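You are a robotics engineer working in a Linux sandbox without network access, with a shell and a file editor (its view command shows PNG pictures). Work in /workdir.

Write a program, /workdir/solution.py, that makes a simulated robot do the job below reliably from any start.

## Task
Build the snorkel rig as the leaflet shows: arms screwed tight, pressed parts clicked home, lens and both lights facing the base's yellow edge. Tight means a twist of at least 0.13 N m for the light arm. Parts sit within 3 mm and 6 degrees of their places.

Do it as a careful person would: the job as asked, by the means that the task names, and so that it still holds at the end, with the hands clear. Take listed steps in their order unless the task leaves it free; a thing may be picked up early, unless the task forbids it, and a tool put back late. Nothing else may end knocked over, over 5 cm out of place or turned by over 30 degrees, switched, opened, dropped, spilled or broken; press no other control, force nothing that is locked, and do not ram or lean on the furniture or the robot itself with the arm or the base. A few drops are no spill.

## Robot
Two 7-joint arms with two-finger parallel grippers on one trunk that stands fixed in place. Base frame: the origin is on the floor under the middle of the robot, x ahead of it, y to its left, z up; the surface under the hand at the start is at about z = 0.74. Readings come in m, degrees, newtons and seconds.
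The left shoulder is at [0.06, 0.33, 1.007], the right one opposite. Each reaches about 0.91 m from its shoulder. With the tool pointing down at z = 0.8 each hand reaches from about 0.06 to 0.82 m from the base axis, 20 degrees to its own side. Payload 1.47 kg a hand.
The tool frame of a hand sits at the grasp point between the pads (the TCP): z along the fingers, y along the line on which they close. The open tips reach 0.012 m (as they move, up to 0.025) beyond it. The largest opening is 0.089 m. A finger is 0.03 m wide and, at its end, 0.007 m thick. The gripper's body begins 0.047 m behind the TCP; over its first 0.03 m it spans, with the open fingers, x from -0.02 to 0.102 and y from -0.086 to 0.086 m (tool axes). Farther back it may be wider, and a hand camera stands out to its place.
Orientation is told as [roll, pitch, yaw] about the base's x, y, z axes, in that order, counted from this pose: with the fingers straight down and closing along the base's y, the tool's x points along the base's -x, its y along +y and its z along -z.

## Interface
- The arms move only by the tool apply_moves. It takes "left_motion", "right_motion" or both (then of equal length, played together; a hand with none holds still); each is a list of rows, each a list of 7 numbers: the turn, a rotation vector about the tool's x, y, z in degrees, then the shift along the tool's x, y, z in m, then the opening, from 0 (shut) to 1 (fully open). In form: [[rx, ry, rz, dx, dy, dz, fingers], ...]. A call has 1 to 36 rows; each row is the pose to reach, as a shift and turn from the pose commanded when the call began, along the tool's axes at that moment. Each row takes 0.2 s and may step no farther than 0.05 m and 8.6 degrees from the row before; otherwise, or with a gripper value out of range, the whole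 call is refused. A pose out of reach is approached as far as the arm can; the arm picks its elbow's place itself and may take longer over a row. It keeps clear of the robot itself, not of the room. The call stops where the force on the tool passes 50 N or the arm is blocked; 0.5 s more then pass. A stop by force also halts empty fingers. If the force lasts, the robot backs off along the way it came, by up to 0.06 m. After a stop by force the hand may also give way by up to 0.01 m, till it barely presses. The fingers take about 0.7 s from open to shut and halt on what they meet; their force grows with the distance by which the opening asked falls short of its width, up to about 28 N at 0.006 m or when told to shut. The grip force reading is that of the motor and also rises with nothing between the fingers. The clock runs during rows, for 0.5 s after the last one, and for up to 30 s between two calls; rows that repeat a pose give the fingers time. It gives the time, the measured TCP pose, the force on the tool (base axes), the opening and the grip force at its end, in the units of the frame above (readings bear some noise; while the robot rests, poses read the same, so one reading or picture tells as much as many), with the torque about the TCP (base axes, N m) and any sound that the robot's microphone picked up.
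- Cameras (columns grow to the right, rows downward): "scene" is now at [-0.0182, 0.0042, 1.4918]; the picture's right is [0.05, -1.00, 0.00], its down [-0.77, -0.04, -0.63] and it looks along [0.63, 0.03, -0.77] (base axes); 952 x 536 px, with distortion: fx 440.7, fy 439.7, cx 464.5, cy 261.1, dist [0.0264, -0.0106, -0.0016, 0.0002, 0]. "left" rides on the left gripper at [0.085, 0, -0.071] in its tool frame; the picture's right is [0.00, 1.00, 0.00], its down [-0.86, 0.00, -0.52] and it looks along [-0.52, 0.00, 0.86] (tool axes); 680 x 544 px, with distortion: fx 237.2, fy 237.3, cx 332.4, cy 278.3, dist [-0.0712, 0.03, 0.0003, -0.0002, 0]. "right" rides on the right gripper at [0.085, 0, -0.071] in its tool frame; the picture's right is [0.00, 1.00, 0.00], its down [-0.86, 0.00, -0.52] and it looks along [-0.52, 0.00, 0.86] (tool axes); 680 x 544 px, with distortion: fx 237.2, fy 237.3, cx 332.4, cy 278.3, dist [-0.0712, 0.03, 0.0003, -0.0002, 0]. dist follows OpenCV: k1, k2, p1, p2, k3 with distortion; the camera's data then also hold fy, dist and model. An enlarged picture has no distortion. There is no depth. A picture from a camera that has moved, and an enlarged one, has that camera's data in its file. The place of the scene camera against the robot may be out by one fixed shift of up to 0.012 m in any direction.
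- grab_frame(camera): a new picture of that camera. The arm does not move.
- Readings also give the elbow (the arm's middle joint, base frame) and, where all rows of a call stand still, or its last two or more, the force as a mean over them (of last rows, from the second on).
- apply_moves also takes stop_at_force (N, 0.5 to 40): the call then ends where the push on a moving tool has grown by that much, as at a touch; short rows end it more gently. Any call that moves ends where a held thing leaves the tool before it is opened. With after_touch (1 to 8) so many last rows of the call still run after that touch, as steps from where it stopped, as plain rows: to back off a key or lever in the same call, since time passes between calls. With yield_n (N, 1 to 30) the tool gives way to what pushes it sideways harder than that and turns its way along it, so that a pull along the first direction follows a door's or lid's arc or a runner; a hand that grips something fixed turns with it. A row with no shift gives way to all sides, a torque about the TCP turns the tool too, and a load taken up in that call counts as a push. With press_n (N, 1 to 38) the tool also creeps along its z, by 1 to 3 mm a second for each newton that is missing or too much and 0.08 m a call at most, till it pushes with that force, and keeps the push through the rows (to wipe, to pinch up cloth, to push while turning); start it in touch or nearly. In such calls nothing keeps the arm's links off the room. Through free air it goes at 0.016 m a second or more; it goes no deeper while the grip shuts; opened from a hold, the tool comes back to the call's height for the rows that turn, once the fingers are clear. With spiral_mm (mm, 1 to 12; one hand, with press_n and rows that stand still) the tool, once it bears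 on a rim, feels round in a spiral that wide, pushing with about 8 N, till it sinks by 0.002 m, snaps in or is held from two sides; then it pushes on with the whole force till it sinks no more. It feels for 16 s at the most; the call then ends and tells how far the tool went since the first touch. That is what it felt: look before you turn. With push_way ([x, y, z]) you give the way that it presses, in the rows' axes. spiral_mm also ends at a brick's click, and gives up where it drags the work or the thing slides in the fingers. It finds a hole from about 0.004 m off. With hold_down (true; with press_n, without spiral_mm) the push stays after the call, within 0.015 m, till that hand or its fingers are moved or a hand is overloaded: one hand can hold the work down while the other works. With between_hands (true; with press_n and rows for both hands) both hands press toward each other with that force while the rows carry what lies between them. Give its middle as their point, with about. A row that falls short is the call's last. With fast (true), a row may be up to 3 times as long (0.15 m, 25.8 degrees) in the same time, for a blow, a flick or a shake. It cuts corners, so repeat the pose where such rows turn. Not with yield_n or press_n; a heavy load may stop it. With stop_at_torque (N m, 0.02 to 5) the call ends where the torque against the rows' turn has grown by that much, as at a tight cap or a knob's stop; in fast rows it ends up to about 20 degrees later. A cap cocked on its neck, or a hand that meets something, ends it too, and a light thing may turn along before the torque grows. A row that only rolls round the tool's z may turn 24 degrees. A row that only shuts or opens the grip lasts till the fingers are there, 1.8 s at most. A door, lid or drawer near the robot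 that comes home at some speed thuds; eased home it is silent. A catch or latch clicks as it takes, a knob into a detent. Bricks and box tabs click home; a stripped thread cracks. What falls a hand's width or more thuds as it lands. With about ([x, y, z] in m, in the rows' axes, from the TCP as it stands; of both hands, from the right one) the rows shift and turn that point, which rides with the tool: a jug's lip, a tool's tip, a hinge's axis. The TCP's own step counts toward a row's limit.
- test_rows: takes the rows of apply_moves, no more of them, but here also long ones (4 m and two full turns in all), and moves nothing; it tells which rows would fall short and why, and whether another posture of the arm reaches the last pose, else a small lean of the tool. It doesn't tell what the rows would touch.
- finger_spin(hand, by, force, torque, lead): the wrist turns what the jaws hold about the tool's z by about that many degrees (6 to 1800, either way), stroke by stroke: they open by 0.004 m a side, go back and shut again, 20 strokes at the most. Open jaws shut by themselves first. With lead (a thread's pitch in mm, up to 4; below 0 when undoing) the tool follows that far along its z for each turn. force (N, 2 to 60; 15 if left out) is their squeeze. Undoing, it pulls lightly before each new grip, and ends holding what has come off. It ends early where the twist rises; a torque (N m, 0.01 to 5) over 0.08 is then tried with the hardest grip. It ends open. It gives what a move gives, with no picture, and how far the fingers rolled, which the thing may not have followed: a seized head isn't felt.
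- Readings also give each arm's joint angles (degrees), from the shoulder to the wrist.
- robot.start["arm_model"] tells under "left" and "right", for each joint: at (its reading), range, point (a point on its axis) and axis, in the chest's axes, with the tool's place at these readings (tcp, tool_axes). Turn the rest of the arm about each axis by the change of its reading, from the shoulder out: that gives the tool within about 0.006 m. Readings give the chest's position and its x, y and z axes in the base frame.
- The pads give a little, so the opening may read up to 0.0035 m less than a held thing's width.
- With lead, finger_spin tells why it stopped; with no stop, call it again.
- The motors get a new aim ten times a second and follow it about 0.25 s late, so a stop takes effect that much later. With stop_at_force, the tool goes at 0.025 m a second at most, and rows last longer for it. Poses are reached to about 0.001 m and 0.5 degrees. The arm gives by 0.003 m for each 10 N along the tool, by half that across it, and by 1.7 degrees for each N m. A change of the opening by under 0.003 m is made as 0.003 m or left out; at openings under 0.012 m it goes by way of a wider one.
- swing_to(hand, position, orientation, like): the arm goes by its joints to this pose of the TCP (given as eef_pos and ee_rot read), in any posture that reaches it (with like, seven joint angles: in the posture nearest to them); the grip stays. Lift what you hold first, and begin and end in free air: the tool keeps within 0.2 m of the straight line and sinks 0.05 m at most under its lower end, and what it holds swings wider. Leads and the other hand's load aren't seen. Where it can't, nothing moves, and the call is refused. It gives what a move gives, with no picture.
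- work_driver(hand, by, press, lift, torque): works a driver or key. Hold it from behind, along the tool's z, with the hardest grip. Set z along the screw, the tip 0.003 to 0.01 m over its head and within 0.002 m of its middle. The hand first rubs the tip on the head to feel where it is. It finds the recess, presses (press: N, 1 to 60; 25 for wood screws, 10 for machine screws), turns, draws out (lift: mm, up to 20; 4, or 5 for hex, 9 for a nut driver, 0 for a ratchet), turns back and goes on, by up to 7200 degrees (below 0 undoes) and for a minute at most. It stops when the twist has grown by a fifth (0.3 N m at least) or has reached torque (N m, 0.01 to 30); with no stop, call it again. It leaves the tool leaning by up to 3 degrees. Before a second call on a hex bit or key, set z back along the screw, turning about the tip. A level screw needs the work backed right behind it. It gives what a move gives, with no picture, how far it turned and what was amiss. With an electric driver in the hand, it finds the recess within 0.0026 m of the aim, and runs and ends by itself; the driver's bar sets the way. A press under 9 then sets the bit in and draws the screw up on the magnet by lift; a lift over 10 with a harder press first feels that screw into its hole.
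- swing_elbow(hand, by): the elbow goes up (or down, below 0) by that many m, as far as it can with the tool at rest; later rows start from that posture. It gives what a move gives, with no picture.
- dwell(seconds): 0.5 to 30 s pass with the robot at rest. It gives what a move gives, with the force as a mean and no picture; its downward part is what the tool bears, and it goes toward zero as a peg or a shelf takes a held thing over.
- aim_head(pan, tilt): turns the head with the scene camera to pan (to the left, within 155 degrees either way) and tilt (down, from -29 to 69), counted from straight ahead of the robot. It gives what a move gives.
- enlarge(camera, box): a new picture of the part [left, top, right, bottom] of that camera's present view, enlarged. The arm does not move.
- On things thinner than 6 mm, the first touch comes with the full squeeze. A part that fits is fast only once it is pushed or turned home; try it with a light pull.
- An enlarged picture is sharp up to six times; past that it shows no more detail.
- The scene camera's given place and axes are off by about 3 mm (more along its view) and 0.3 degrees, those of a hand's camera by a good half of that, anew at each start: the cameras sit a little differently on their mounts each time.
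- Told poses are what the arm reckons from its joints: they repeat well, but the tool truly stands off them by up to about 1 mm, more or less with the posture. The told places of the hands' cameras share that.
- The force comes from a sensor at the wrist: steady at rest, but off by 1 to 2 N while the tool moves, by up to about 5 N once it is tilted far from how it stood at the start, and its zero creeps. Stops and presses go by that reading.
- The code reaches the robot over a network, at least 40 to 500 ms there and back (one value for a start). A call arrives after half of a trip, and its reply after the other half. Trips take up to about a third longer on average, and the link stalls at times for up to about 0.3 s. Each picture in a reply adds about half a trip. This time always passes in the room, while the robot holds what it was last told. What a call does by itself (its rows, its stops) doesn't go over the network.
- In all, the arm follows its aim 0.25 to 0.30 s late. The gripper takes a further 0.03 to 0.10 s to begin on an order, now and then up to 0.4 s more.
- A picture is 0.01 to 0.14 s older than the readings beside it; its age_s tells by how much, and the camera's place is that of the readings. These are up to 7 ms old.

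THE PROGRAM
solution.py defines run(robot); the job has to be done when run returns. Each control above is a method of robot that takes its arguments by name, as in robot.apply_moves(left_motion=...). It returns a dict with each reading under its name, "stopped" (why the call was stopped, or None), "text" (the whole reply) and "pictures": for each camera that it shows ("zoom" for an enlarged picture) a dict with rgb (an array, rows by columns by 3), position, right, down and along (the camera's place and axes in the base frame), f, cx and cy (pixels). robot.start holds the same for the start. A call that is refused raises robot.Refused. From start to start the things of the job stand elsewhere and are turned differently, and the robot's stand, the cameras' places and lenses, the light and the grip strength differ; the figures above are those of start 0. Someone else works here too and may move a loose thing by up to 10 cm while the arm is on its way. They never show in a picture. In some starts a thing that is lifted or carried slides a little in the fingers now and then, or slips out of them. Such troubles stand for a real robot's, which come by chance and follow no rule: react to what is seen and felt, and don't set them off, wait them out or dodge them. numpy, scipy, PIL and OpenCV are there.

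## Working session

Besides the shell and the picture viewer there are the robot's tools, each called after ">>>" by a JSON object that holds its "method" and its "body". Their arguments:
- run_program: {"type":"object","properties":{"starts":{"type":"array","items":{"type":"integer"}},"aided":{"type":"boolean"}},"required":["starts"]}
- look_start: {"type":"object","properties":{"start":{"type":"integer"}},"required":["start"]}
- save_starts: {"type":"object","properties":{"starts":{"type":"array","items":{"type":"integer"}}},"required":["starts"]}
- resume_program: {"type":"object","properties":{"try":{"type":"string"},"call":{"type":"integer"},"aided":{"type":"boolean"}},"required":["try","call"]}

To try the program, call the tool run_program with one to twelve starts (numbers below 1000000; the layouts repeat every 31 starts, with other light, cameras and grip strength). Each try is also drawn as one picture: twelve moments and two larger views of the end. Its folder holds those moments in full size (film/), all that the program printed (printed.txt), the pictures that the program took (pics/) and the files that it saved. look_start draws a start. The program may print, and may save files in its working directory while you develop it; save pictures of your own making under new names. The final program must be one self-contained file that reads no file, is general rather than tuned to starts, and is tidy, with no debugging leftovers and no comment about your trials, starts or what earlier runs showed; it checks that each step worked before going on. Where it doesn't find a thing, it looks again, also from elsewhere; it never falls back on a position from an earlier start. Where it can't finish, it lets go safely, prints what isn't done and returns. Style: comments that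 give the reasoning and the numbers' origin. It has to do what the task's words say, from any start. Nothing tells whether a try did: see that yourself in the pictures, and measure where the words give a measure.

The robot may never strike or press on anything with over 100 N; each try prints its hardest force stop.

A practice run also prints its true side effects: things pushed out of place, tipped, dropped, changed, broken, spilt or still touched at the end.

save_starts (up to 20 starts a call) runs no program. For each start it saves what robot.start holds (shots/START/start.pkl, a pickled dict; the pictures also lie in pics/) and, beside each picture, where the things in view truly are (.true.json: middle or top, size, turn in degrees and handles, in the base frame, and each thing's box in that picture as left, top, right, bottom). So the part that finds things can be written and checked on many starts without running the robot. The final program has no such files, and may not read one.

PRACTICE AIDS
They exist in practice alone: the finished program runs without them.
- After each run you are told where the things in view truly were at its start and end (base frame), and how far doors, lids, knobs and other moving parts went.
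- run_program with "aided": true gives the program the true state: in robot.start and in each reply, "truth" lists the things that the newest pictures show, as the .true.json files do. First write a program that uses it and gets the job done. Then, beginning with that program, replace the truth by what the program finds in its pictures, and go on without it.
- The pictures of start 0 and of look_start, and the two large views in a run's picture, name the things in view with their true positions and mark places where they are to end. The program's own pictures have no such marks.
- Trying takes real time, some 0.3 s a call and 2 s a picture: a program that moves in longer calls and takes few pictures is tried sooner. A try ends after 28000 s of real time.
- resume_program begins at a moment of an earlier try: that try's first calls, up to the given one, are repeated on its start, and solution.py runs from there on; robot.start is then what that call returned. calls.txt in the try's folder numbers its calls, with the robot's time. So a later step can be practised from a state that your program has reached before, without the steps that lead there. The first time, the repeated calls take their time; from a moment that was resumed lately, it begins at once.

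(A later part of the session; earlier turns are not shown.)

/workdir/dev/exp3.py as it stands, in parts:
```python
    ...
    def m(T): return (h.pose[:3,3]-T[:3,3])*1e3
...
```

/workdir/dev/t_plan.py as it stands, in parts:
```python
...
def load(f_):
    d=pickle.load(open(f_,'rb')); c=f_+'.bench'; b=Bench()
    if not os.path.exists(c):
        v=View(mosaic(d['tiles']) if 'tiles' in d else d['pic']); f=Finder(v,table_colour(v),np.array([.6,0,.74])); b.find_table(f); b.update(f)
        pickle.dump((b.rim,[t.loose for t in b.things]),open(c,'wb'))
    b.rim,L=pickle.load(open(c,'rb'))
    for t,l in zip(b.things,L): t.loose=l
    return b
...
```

```bash
cd /workdir && cat dev/exp2.py dev/t_cal.py dev/t_mock.py dev/bund2.py dev/tlib.py dev/t_survey.py dev/mont.py; cat dev/exp3.py
```

```text
def _push(self,hand,seat,tool):
    rel=lambda tag:say('  PUSH',tag,fd(hand.pose,tool),hand.force)
    rel('start')
    down=-(hand.pose[2,3]-tool[2,3]-seat.short+(0 if seat.short else 0.003))*UP
    hand.move(shifted(hand.aim,down),metres=0.004,stop_at_force=5); rel('guarded')
    way=[float(x) for x in hand.aim[:3,:3].T@-UP]
    if hand.pose[2,3]-tool[2,3]>max(seat.short+.004,seat.travel-.004) and seat.kind.name!='arm':
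        hand.play([hand.aim]*3,press_n=10,spiral_mm=3,push_way=way); rel('spiral')
        if hand.pose[2,3]-tool[2,3]>seat.short+.004:
            hand.move(pose((*hand.aim[:2,3],tool[2,3]+seat.short-.002),hand.aim[:3,:3]),metres=0.004,stop_at_force=6); rel('guarded2')
    if seat.kind.name=='arm':
        for k in range(4):
            r=hand.read(self.robot.finger_spin(hand=hand.name,by=1080,lead=1.25,torque=0.2)); hand.aim=hand.pose; rel('spin')
            if r['stopped'] or 'tight' in r['text'] or 'twist' in r['text']: break
    elif not seat.short:
        for n in (12,25):
            hand.play([hand.aim]*6,press_n=n,push_way=way); rel(f'press{n}')
        hand.move(shifted(hand.aim,0.005*UP),metres=0.002); rel('ease')
Builder.push_home=_push
exec(open('/workdir/dev/tlib.py').read()); exec(core.source('40'))
np.set_printoptions(suppress=True,linewidth=200,precision=1)
c,s_=np.cos(np.radians(31.15)),np.sin(np.radians(31.15))
NOM=pose((.085,0,-.071),np.array([[0,1,0],[-c,0,-s_],[-s_,0,c]]).T)
def cal(pic):
    v=View(pic); v.told=NOM; v.remount(np.eye(4))
    T,met=fit([v],[(finger_shape(89),np.eye(4))],stiffness(.17,(1.1,1.1,1.8),NOM[:3,:3]),4*MM)
    return inverse(T)@NOM,met
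d=pickle.load(open('shots/1/start.pkl','rb')); M={}
for h in('left','right'):
    M[h],met=cal(d['pictures'][h]); x=offset_from(M[h],NOM,NOM[:3,3]); print(h,np.degrees(x[:3]).round(2),x[3:]*1e3,met)
for l in pickle.load(open('runs/006_start1/log.pkl','rb')):
    k=KINDS.get(l['name']); 
    if k is None or k.name=='light': continue
    E=pose(l['pos'],Rotation.from_euler('xyz',l['rot'],degrees=True).as_matrix()@HANGING); v=View(l['pic']); B=v.told@inverse(NOM)
    v.told=B@M[l['hand']]; v.remount(np.eye(4))
    t=min([t for t in l['truth'] if NAMES.get(t['name'])==k.name],key=lambda t:np.linalg.norm(np.array(t['centre'])-l['pos']))
    best=None
    for a in(0,180):
        R=turn(UP,t['yaw']+a); T=pose(np.array(t['centre'])-R@k.shape.middle,R); r=fit([v],[(k.shape,T)],stiffness((.3,.3,2) if k.name!='bar' else 8,5),4*MM)
        if best is None or r[1]>best[1]: best=r
    e=(carry(best[0],k.shape.middle)-t['centre'])*1e3; dd=(B[:3,3]-E[:3,3])*1e3
    print(k.name,l['hand'][0],'camerr',e,'eeferr',e-dd,'B-E',dd,np.degrees(offset_from(B,E,E[:3,3])[:3]),round(best[1],2))
# kinematic mock: no vision; runs the Builder on a surveyed bench to catch planning bugs
exec(open('/workdir/dev/t_plan.py').read().split("if __name__")[0]); exec(core.source('99'))
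class Mock:
    Refused=RuntimeError
    def __init__(s):
        s.start=pickle.load(open('shots/0/start.pkl','rb')); s.r=dict(s.start); s.t=0; s.aim={}
        for h in('left','right'): s.aim[h]=pose(s.r[h+'_eef_pos'],HANGING)
    def rep(s):
        for h,T in s.aim.items():
            s.r[h+'_eef_pos']=T[:3,3]; s.r[h+'_ee_rot']=Rotation.from_matrix(T[:3,:3]@HANGING).as_euler('xyz',degrees=True)
        s.r['stopped']=None; s.r['text']=''; return dict(s.r)
    def apply_moves(s,**k):
        for h in('left','right'):
            rows=k.get(h+'_motion')
            if rows:
                A=s.aim[h]; prev=A
                for r in rows:
                    T=A@pose(r[3:6],Rotation.from_rotvec(r[:3],degrees=True).as_matrix())
                    assert distance(T,prev)<=.05 and angle_between(T,prev)<=8.6,(distance(T,prev),angle_between(T,prev)); prev=T; s.t+=.2
                s.aim[h]=T; s.r[h+'_opening']=max(r[6]*.089,s.width if r[6]==0 else 0); s.t+=.8
                hd=B.hands[h=='right']; j=list(s.r[h+'_joint angles']); j[6]=hd.side*hd.roll(T); s.r[h+'_joint angles']=j
        return s.rep()
    def swing_to(s,hand,position,orientation,like=None):
        s.aim[hand]=pose(position,Rotation.from_euler('xyz',orientation,degrees=True).as_matrix()@HANGING); s.r[hand+'_joint angles']=[0]*7; return s.rep()
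_ri=Route.__init__
def ri(s,*a,**k):
    t=time.time(); _ri(s,*a,**k); 
    if s.found: R.width=s.width
    if V: print('  route',s.kind.name,f'{time.time()-t:.1f}s',' '.join(f"{s.hands[h].name[0]}{lean_of(s.poses[p]@s.tools[g]@pose(rotation=HANGING)):.0f}({s.cost[p,h,g]:.1f})d{1e3*s.firmness[g]:.0f}w{s.widths[g]*1e3:.0f}" for p,h,g in s.links) if s.found else 'NONE')
Route.__init__=ri
V='-v' in sys.argv
for f_ in [a for a in sys.argv[1:] if a[0]!='-']:
    R=Mock(); B=Builder(R); B.bench=load(f_); t0=time.time()
    Builder.inspect=lambda s,*a:None; Builder.measure_hold=lambda s,*a:None; Builder.verify=lambda s,*a:None; Builder.survey=lambda s:s.park()
    Builder.sight=lambda s,hand,seat,spin:seat.pose(s.bench)@spin@inverse(hand.hold); Camera.calibrate=lambda *a:None
    def su(s):
        for h in s.hands: h.swing(h.home)
        for h in s.hands: s.calibrate(h)
    Builder.set_up=su
    B.build(); print(f_,'robot time',round(R.t),'cpu',round(time.time()-t0),'seated',sum(t.seat is not None for t in B.bench.things))
# generic bundle: obs=(view, shift_sigma_mm, [(objname)]) ; objs: name->dict(model,T,known,about?) ; MODELS: name->(params dict, builder(s,p))
from types import SimpleNamespace as NS
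def mk(m,p): return Shape(lambda s:MODELS[m][1](s,NS(**p)),MODELS[m][2] if len(MODELS[m])>2 else 2.0)
def bundle(obs,objs,params,reaches,fixed=(),psig=1.0,verbose=True):
    pn=[(m,k) for m in sorted(set(o['model'] for o in objs.values())) for k in params[m] if (m,k) not in fixed and (m,'*') not in fixed]
    P00={m:dict(p) for m,p in params.items()}; on=list(objs); oo=len(pn); vo=oo+6*len(on); N=vo+6*len(obs)
    for o in objs.values(): o.setdefault('prior',o['T'].copy())
    base=[ob['view'].pose.copy() for ob in obs]; mounts=[np.eye(4) for _ in obs]
    def place(i): v=obs[i]['view']; v.pose=base[i]@mounts[i]; v.eye=v.pose[:3,3]; return v
    for reach in reaches:
        shapes={m:mk(m,params[m]) for m in set(o['model'] for o in objs.values())}
        pert={(m,k):mk(m,{**params[m],k:params[m][k]+0.01}) for m,k in pn}
        rows=[]; stats=[]
        for vi,ob in enumerate(obs):
            v=place(vi)
            for name in ob['objs']:
                o=objs[name]; s=shapes[o['model']]; T=o['T']
                p,a,w,_=v.edges_of(s,T,[*ob.get('others',()),*[(shapes[objs[n]['model']],objs[n]['T']) for n in ob['objs'] if n!=name]])
                if len(p)<6: continue
                ac,miss,clear=v.measure(p,a,reach*MM); eye=carry(inverse(T),v.eye)
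                e0=s.edges(eye)[0]; idx=cKDTree(e0).query(carry(inverse(T),p))[1]; cols=[]; J=[]
                for j,(m,k) in enumerate(pn):
                    if m!=o['model']: continue
                    e1=pert[m,k].edges(eye)[0]
                    d=(e1[idx] if len(e1)==len(e0) else e1[cKDTree(e1).query(e0[idx])[1]])-e0[idx]
                    dd=((d@T[:3,:3].T)*ac).sum(1)/0.01; cols.append(j); J.append(np.where(np.abs(dd)<5e-3,dd,0))
                ab=carry(o['prior'],s.middle); i=oo+6*on.index(name); cols+=range(i,i+6); J+=list(np.c_[np.cross(p-ab,ac),ac].T)
                cols+=range(vo+6*vi,vo+6*vi+6); J+=list(-np.c_[np.cross(p-v.eye,ac)@v.pose[:3,:3],ac@v.pose[:3,:3]].T)
                rows.append((np.array(cols),np.array(J).T,miss,w*clear*min(1,100/w.sum())/max(0.1e-3,0.4*v.metres_per_pixel(p.mean(0)))**2))
                stats.append(round(float(np.average((clear>0)*np.exp(-(miss/0.35e-3)**2),weights=w)),2))
        K=np.zeros((N,N)); drift=np.zeros(N)
        for j,(m,k) in enumerate(pn): K[j,j]=1/psig**2; drift[j]=params[m][k]-P00[m][k]
        for i,n in enumerate(on):
            o=objs[n]; i=oo+6*i; K[i:i+6,i:i+6]=o['known']; drift[i:i+6]=offset_from(o['T'],o['prior'],carry(o['prior'],shapes[o['model']].middle))
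        for i,ob in enumerate(obs):
            j=vo+6*i; K[j:j+6,j:j+6]=ob['known']; drift[j:j+6]=offset_from(mounts[i],np.eye(4),np.zeros(3))
        d=np.zeros(N)
        for _ in range(4):
            H=K.copy(); g=-K@drift
            for c,J,miss,w0 in rows:
                w=w0/(1+((miss-J@d[c])/(0.35*reach*MM))**2)**2; H[np.ix_(c,c)]+=J.T@(J*w[:,None]); g[c]+=J.T@(w*miss)
            d=np.linalg.solve(H,g)
        for j,(m,k) in enumerate(pn):
            params[m][k]=float(params[m][k]+np.clip(d[j],-reach,reach))
            if k.endswith('b') or k.endswith('c'): params[m][k]=max(params[m][k],0.05)
        for i,n in enumerate(on):
            o=objs[n]; o['T']=nudged(o['T'],d[oo+6*i:oo+6*i+6],carry(o['prior'],shapes[o['model']].middle))
        for i in range(len(obs)): mounts[i]=mounts[i]@nudged(np.eye(4),d[vo+6*i:vo+6*i+6],np.zeros(3))
    for i in range(len(obs)): place(i)
    sd=np.sqrt(np.diag(np.linalg.inv(H))); M=np.array([offset_from(m,np.eye(4),np.zeros(3)) for m in mounts]); M[:,:3]=np.degrees(M[:,:3]); M[:,3:]*=1e3
    if verbose:
        print('met',np.percentile(stats,[0,25,50,75,100]))
        for m in sorted(set(m for m,k in pn)): print(m,' '.join(f"{k}={params[m][k]:.2f}{'?' if sd[j]>0.25 else ''}" for j,(mm,k) in enumerate(pn) if mm==m))
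        print('view moves mean',M.mean(0).round(2),'sd',M.std(0).round(2))
    return M
import sys; sys.path.insert(0,'/workdir/dev')
import core,pickle,json,glob,time
from PIL import Image, ImageDraw
from mont import mont
NAMES={'rig base':'base','white dive camera':'camera','anti-fog cartridge':'cartridge','dive filter':'filter','bridge bar':'bar','blue grip':'grip','orange float':'float','dive housing':'housing','housing lid':'lid','bubble level':'level','light arm':'arm','dive light':'light'}
def overlay(view,things,gain=1.4,labels=None):
    im=Image.fromarray((view.rgb*float(gain)).clip(0,255).astype('uint8')); d=ImageDraw.Draw(im)
    for i,(s,T) in enumerate(things):
        p,a,w,o=view.edges_of(s,T,[*things[:i],*things[i+1:]])
        for (u,v),oo in zip(view.project(p),o): d.point([u,v],fill=(0,255,255) if oo.any() else (255,0,255))
        if labels: d.text(tuple(view.project(carry(T,s.middle))),labels[i],fill=(255,255,0))
    return np.asarray(im)
exec(open('/workdir/dev/tlib.py').read()); exec(core.source('28'))
from furn import mosaic
ims=[]
def compare(b,truth):
    out=[];seen=set()
    for t in truth:
        k=(t['name'],tuple(t['centre']))
        if k in seen or t['name'] not in NAMES: continue
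        seen.add(k); c=[x for x in b.all(NAMES[t['name']]) if x.pose is not None]
        if not c: out.append(f"MISSING {t['name']}"); continue
        x=min(c,key=lambda x:np.linalg.norm(x.middle-t['centre'])); e=(x.middle-t['centre'])*1e3
        dy=wrapped(yaw_of(x.pose)-t['yaw'],x.kind.period) if x.kind.period and t['tilt']<20 else 0
        out.append((x.kind.name,e,dy,lean_of(x.pose)-t['tilt']))
    med=np.median([o[1] for o in out if not isinstance(o,str)],0)
    return f'med {med.round(1)} '+' '.join(o if isinstance(o,str) else f'{o[0]}:{(o[1]-med).round()},{o[2]:.0f},{o[3]:.0f}' for o in out if isinstance(o,str) or np.abs(o[1]-med).max()>4 or abs(o[2])>3 or abs(o[3])>4)
if __name__=='__main__':
  for f_ in sys.argv[1:]:
    d=pickle.load(open(f_,'rb')); v=View(mosaic(d['tiles']) if 'tiles' in d else d['pic'])
    t0=time.time(); f=Finder(v,table_colour(v),np.array([.6,0,.74])); b=Bench(); b.find_table(f); t1=time.time(); b.update(f)
    print(f_,round(t1-t0,1),round(time.time()-t1,1),' '.join(f"{t.kind.name}:{getattr(t,'score',0):.2f}" for t in b.things if getattr(t,'score',1)<0.78)); print('   ',compare(b,d['truth']))
    ims.append(overlay(v,b.bodies(),labels=[t.kind.name for t in b.placed()]))
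  ims=ims[-2:]
  W=Image.new('RGB',(ims[0].shape[1],sum(i.shape[0] for i in ims)))
  for i,a in enumerate(ims): W.paste(Image.fromarray(a),(0,i*ims[0].shape[0]))
  W.save('pics/m.png')
import sys,pickle,numpy as np
from PIL import Image, ImageDraw
def mont(ims,out,cols=2,w=680,gain=1.3,labels=None):
    h=int(w*0.8); rows=(len(ims)+cols-1)//cols
    W=Image.new('RGB',(cols*w,rows*h))
    for i,a in enumerate(ims):
        im=Image.fromarray((np.asarray(a)[...,:3].astype(float)*gain).clip(0,255).astype('uint8')); im.thumbnail((w,h),Image.LANCZOS)
        ImageDraw.Draw(im).text((4,4),str(labels[i] if labels else i),fill=(255,255,0))
        W.paste(im,((i%cols)*w,(i//cols)*h))
    W.save(out)
if __name__=='__main__':
    log=pickle.load(open(sys.argv[1],'rb')); idx=eval(sys.argv[2]); idx=list(idx)
    mont([log[i]['pic']['rgb'] for i in idx],'pics/m.png',cols=int(sys.argv[3]) if len(sys.argv)>3 else 2,labels=idx,gain=1.5)
def run(robot):
    np.set_printoptions(suppress=True,linewidth=200,precision=1)
    L=open('log.txt','w'); say=lambda *a:print(*a,file=L,flush=True)
    hands=[Hand(robot,n) for n in('left','right')]
    h=hands[1]; h.swing(h.home,(0,-25,-35,135,-15,90,0)); rng=np.random.default_rng(0)
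    def m(T): return (h.pose[:3,3]-T[:3,3])*1e3
    def cam(T):
        v=View(robot.enlarge(camera='right',box=[200,200,336,309])['pictures']['zoom']); P=v.told@inverse(h.camera.on_tool); return (P[:3,3]-T[:3,3])*1e3
    for k in range(6):
        T=pose((rng.uniform(.45,.65),rng.uniform(-.3,0),.97),tool_axes(rng.uniform(90,270))) if k%2==0 else shifted(T,-.01*UP)
        h.move(T); o=['move',m(T),'cam',cam(T),cam(T)]
        for i in range(2): h.read(robot.dwell(seconds=.5)); o+=['dw',m(T)]
        for i in range(3): h.play([h.aim]); o+=['null',m(T)]
        h.play([h.aim]*5); o+=['null5',m(T),'cam',cam(T)]
        say(*o)
```

```bash
cd /workdir && df -h . | tail -1 && du -sh runs && grep -h "stopped in row" runs/010_start4/log.txt | head -3 | cut -c1-420; ls pics | head -40; python3 - <<'E'
import pickle
for i,l in enumerate(pickle.load(open('runs/006_start1/log.pkl','rb'))): print(i,l['name'],l['hand'][0],round(l['pic']['f']),end=' | ')
E
cat dev/pmodels.py; cat dev/core.py
```

```text
/dev/vda        252G  2.0G   80G   3% /
418M	runs
[126s c60]    apply_moves r {'stop_at_force': 5} -> p[588.7 -75.2 788.5] F[0.1, 0.1, 0.1] T[0.02, 0.05, 0.0] w38.1 stop=stopped in row 3 (right hand): the force on the tool changed by as much as was asked; the commanded pose now lies on the row's line, as far along as the tool got 
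[142s c61]    apply_moves r {'press_n': 10, 'spiral_mm': 3, 'push_way': [-0.001745328365898309, 0.0034906460986589443, 0.9999923845803573]} -> p[586.4 -75.4 788.3] F[0.1, 0.2, 0.7] T[0.0, 0.03, 0.0] w38.1 stop=stopped in row 3 (right hand): it sank and bears again, or is held from two sides; the commanded pose is now the measured one {'the right tool went since the first touch': [-0.0028, -0.0006, 0.0]}
[142s c61]       text: ['the right tool went since the first touch: [-0.0028, -0.0006, 0.0]', 'stopped in row 3 (right hand): it sank and bears again, or is held from two sides; the commanded pose is now the measured one']
leaf.png
m.png
ma.png
mb.png
mont0.png
mont1.png
0 housing r 444 | 1 housing r 826 | 2 housing r 821 | 3 housing r 817 | 4 housing r 826 | 5 camera r 966 | 6 camera r 962 | 7 camera r 963 | 8 cart r 1218 | 9 cart r 1209 | 10 cart r 1210 | 11 cart r 1209 | 12 level r 1391 | 13 level r 1391 | 14 filter r 963 | 15 filter r 956 | 16 filter r 968 | 17 lid r 820 | 18 lid r 825 | 19 float r 1131 | 20 base r 446 | 21 base r 446 | 22 base r 445 | 23 base r 446 | 24 base r 879 | 25 post r 1386 | 26 bar r 440 | 27 light l 1191 | 28 light l 1200 | 29 light l 1190 | 30 light l 1190 | 31 arm l 732 | 32 arm l 732 | 33 grip l 897 | COLOUR_INDEX={c:i for i,c in enumerate('table black orange blue purple teal green red yellow white clear steel wood'.split())}
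P0=dict(
 base=dict(L=125,W=40,h=10,b=1.5,yl=70,y0=-41.5,y1=-35,yz0=3,yz=11,pr=5,ph=100,tr=4,th=114,tc=1.2,px=100,cx=44,cy=19.7,cw=4,ch=16,g0=-32.5,g1=16,cb=0.7,cyo=0),
 housing=dict(L=43,W=19,h=42,w=3.3,b=0.7,d0=23.7,d1=26.5,dh=39,fl=3,hx=-9,ho=21.7,hi=18.8,hr=15.2,hy=-31.8,s0=-23.2,s1=-28.9,hh=29,hb=0.6,hf=3,rr=14,rz=22,ry=-23.2),
 camera=dict(L=31,y0=-13,y1=15,h=52,b=2,bx=20,by=1,br=4.5,bh=52.4,lx=0,lz=21,lr=11,ly=-15),
 cartridge=dict(L=6,W=14.5,h=52,b=1),
 filter=dict(L=18,W=2.5,h=37,b=0.7,tl=11,tw=2.5,th=68,f=5),
 stand=dict(L=35,W=25,h=16,b=0.5),
 lid=dict(L=46.5,W=22.5,h=25,b=1.5,pl=20,pw=11,ph=26,pb=0.5),
 level=dict(r=13,h=17,c=1,ri=11),
 float=dict(r=23,h=42,c=1,ri=8.5,ci=1.5),
 grip=dict(r=15,h=85,c=0.6,ri=5.8),
 bar=dict(L=116,W=14,h=8,b=0.7,hr=6,pr=4,ph=17,pc=0.8,px=100),
 arm=dict(nr=13,nh=16,nc=0.5,r=7,h=104,pr=4.5,ph=114,pc=1),
 light=dict(r=15,z=29,yb=31,yf=-31,c=3,br=16,b0=-28,b1=-15,sr=10,sy=-3,hr=4.7,sc=0.5),
)
def mk(name,p,step=2.0):
    g=type('P',(),p); s=Shape(step)
    if name=='base':
        s.box((-g.L,g.L),(-g.W,g.W),(0,g.h),'black',g.b); s.box((-g.yl,g.yl),(g.y0,g.y1),(g.yz0,g.yz),'yellow',0.3)
        for x in(-g.px,g.px):
            s.rod(g.pr,(g.h,g.ph),'steel',(x,0,0)); s.rod(g.tr,(g.ph,g.th),'steel',(x,0,0),chamfer=g.tc)
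        X=g.cx+g.cw; o=g.cyo
        s.box((-X,X),(o+g.cy,o+g.cy+g.cw),(g.h-2,g.ch),'steel',g.cb)
        for a in((-X,g.g0),(g.g1,X)): s.box(a,(o-g.cy-g.cw,o-g.cy),(g.h-2,g.ch),'steel',g.cb)
        for a in(-1,1): s.box((a*g.cx,a*X),(o-g.cy,o+g.cy),(g.h-2,g.ch),'steel',g.cb)
    if name=='housing':
        for a in(-1,1):
            s.box((-g.L,g.L),(a*g.W,a*(g.W-g.w)),(0,g.h),'clear',g.b); s.box((a*g.L,a*(g.L-g.w)),(-g.W+g.w,g.W-g.w),(0,g.h),'clear',g.b)
            s.box((g.hx+a*g.ho,g.hx+a*g.hi),(g.hy,-g.W),(0,g.hh),'black',g.hb)
            s.box((g.hx+a*g.hr,g.hx+a*g.hi),(g.hy,g.s1),(0,g.hh),'black',g.hb); s.box((g.hx+a*g.hr,g.hx+a*g.hi),(g.s0,-g.W),(0,g.hh),'black',g.hb)
        s.box((g.d0,g.d1),(-g.W+g.w,g.W-g.w),(g.fl,g.dh),'clear',g.b)
        s.box((g.hx-g.hi,g.hx+g.hi),(g.hy,-g.W),(0,g.hf),'black',g.hb)
        s.rod(g.rr,(g.ry,-g.W),'black',(g.hx,0,g.rz),1)
    if name=='camera':
        s.box((-g.L,g.L),(g.y0,g.y1),(0,g.h),'white',g.b); s.rod(g.br,(g.h-1,g.bh),'red',(g.bx,g.by,0)); s.rod(g.lr,(g.ly,g.y0+1),'black',(g.lx,0,g.lz),1)
    if name in('cartridge','stand'): s.box((-g.L,g.L),(-g.W,g.W),(0,g.h),'purple',g.b)
    if name=='filter':
        s.box((-g.L,g.L),(-g.W,g.W),(g.h-g.f,g.h),'red',g.b); s.box((-g.tl,g.tl),(-g.tw,g.tw),(g.h-1,g.th),'red',g.b)
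        for a in(-1,1): s.box((a*g.L,a*(g.L-g.f)),(-g.W,g.W),(10,g.h-g.f),'red',g.b)
    if name=='lid':
        s.box((-g.L,g.L),(-g.W,g.W),(0,g.h),'teal',g.b); s.box((-g.pl,g.pl),(-g.pw,g.pw),(g.h-1,g.ph),'black',g.pb)
    if name=='level': s.turned([(0,0),(g.r,0),(g.r,g.h-g.c),(g.r-g.c,g.h),(g.ri,g.h),(0,g.h)],'green')
    if name=='float': s.turned([(0,0),(g.r-g.c,0),(g.r,g.c),(g.r,g.h-g.c),(g.r-g.c,g.h),(g.ri+g.ci,g.h),(g.ri,g.h-g.ci),(0,g.h-g.ci)],'orange')
    if name=='grip': s.turned([(0,0),(g.r,0),(g.r,g.h-g.c),(g.r-g.c,g.h),(g.ri,g.h),(0,g.h)],'blue')
    if name=='bar':
        s.box((-g.L,g.L),(-g.W,g.W),(0,g.h),'steel',g.b); s.rod(g.pr,(g.h,g.ph),'steel',chamfer=g.pc)
        for x in(-g.px,g.px): s.turned([(0,g.h),(g.hr,g.h),(g.hr,g.h+.02),(0,g.h+.02)],None,(x,0,0))
    if name=='arm':
        s.rod(g.nr,(0,g.nh),'steel',chamfer=g.nc); s.rod(g.r,(g.nh,g.h),'black'); s.rod(g.pr,(g.h,g.ph),'steel',chamfer=g.pc)
    if name=='light':
        s.rod(g.r,(g.yf,g.yb),'yellow',(0,0,g.z),1,chamfer=g.c); s.rod(g.br,(g.b0,g.b1),'black',(0,0,g.z),1)
        s.turned([(0,0),(g.hr,0),(g.sr-g.sc,0),(g.sr,g.sc),(g.sr,g.z-8),(0,g.z-8)],'black',(0,g.sy,0))
    return s.done()
import glob,os
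_root=os.path.dirname(os.path.dirname(os.path.abspath(__file__)))
def source(upto='99'):
    return '\n\n'.join(open(f).read().rstrip('\n')+'\n' for f in sorted(glob.glob(_root+'/src/*.py')) if os.path.basename(f)[:2]<=upto)
```

View /workdir/pics/leaf.png

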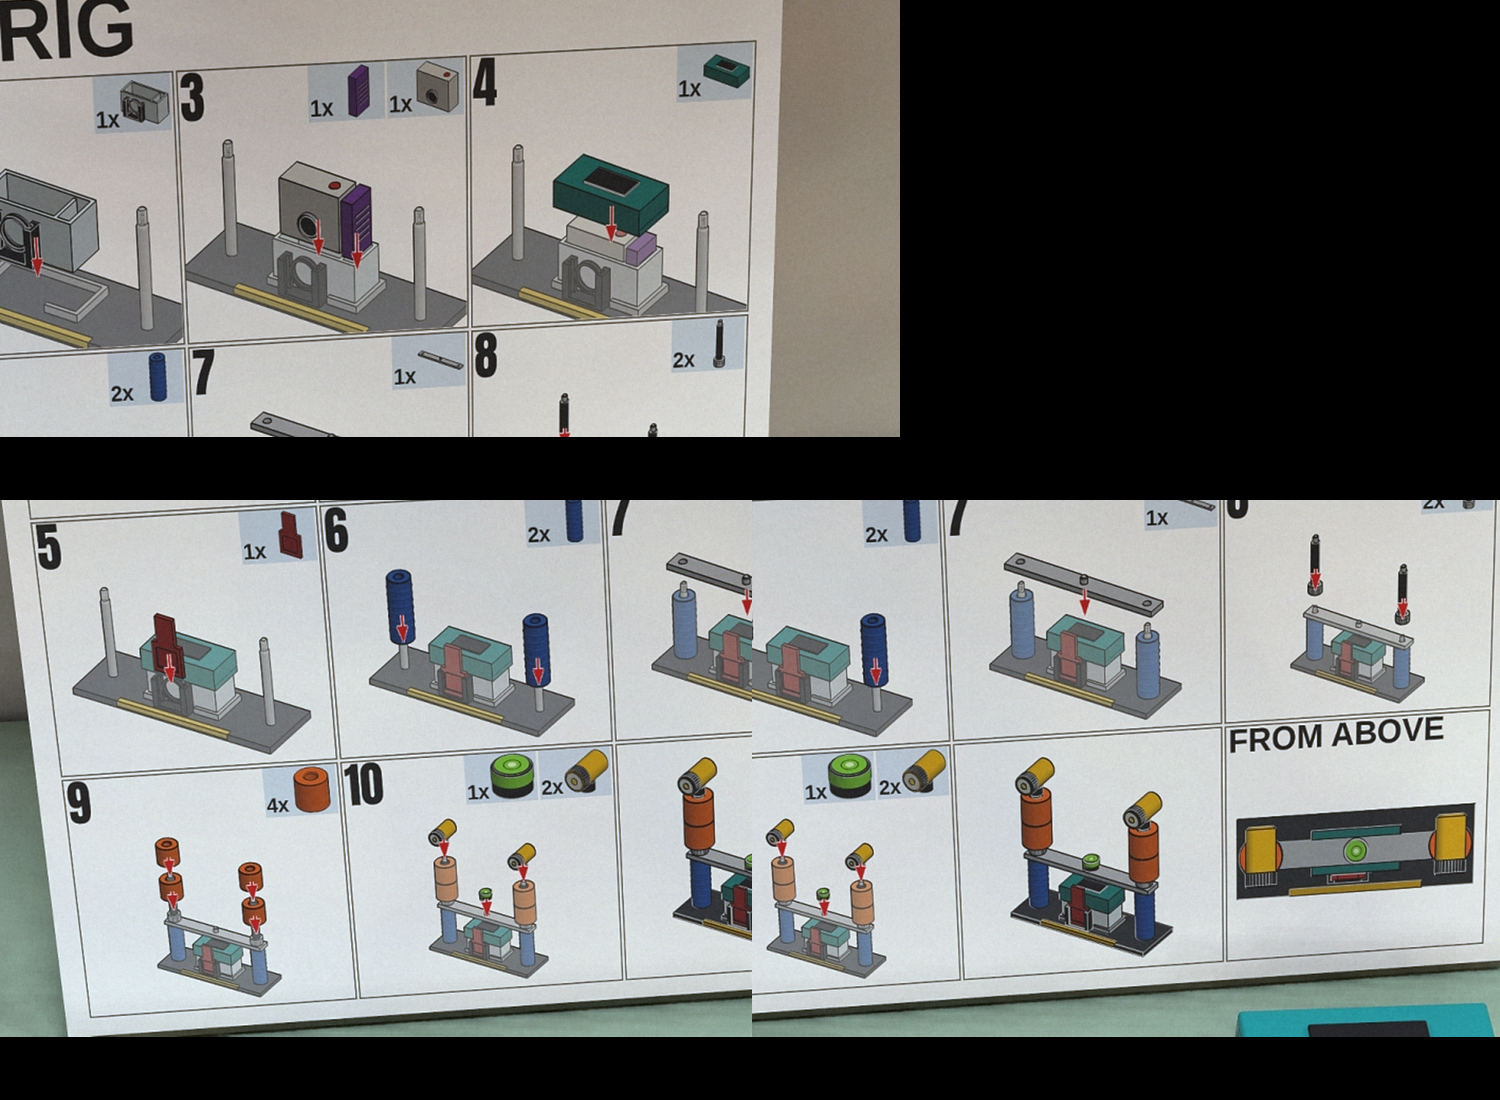

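```bash
cd /workdir && python3 dev/mont.py runs/006_start1/log.pkl "[1,5,12,17,24,25,26,27,29,31,33,14]" 3 && python3 -c "
from PIL import Image
im=Image.open('pics/m.png'); im.thumbnail((1700,1800)); im.save('pics/m.png')"
```

```text
(no output)
```

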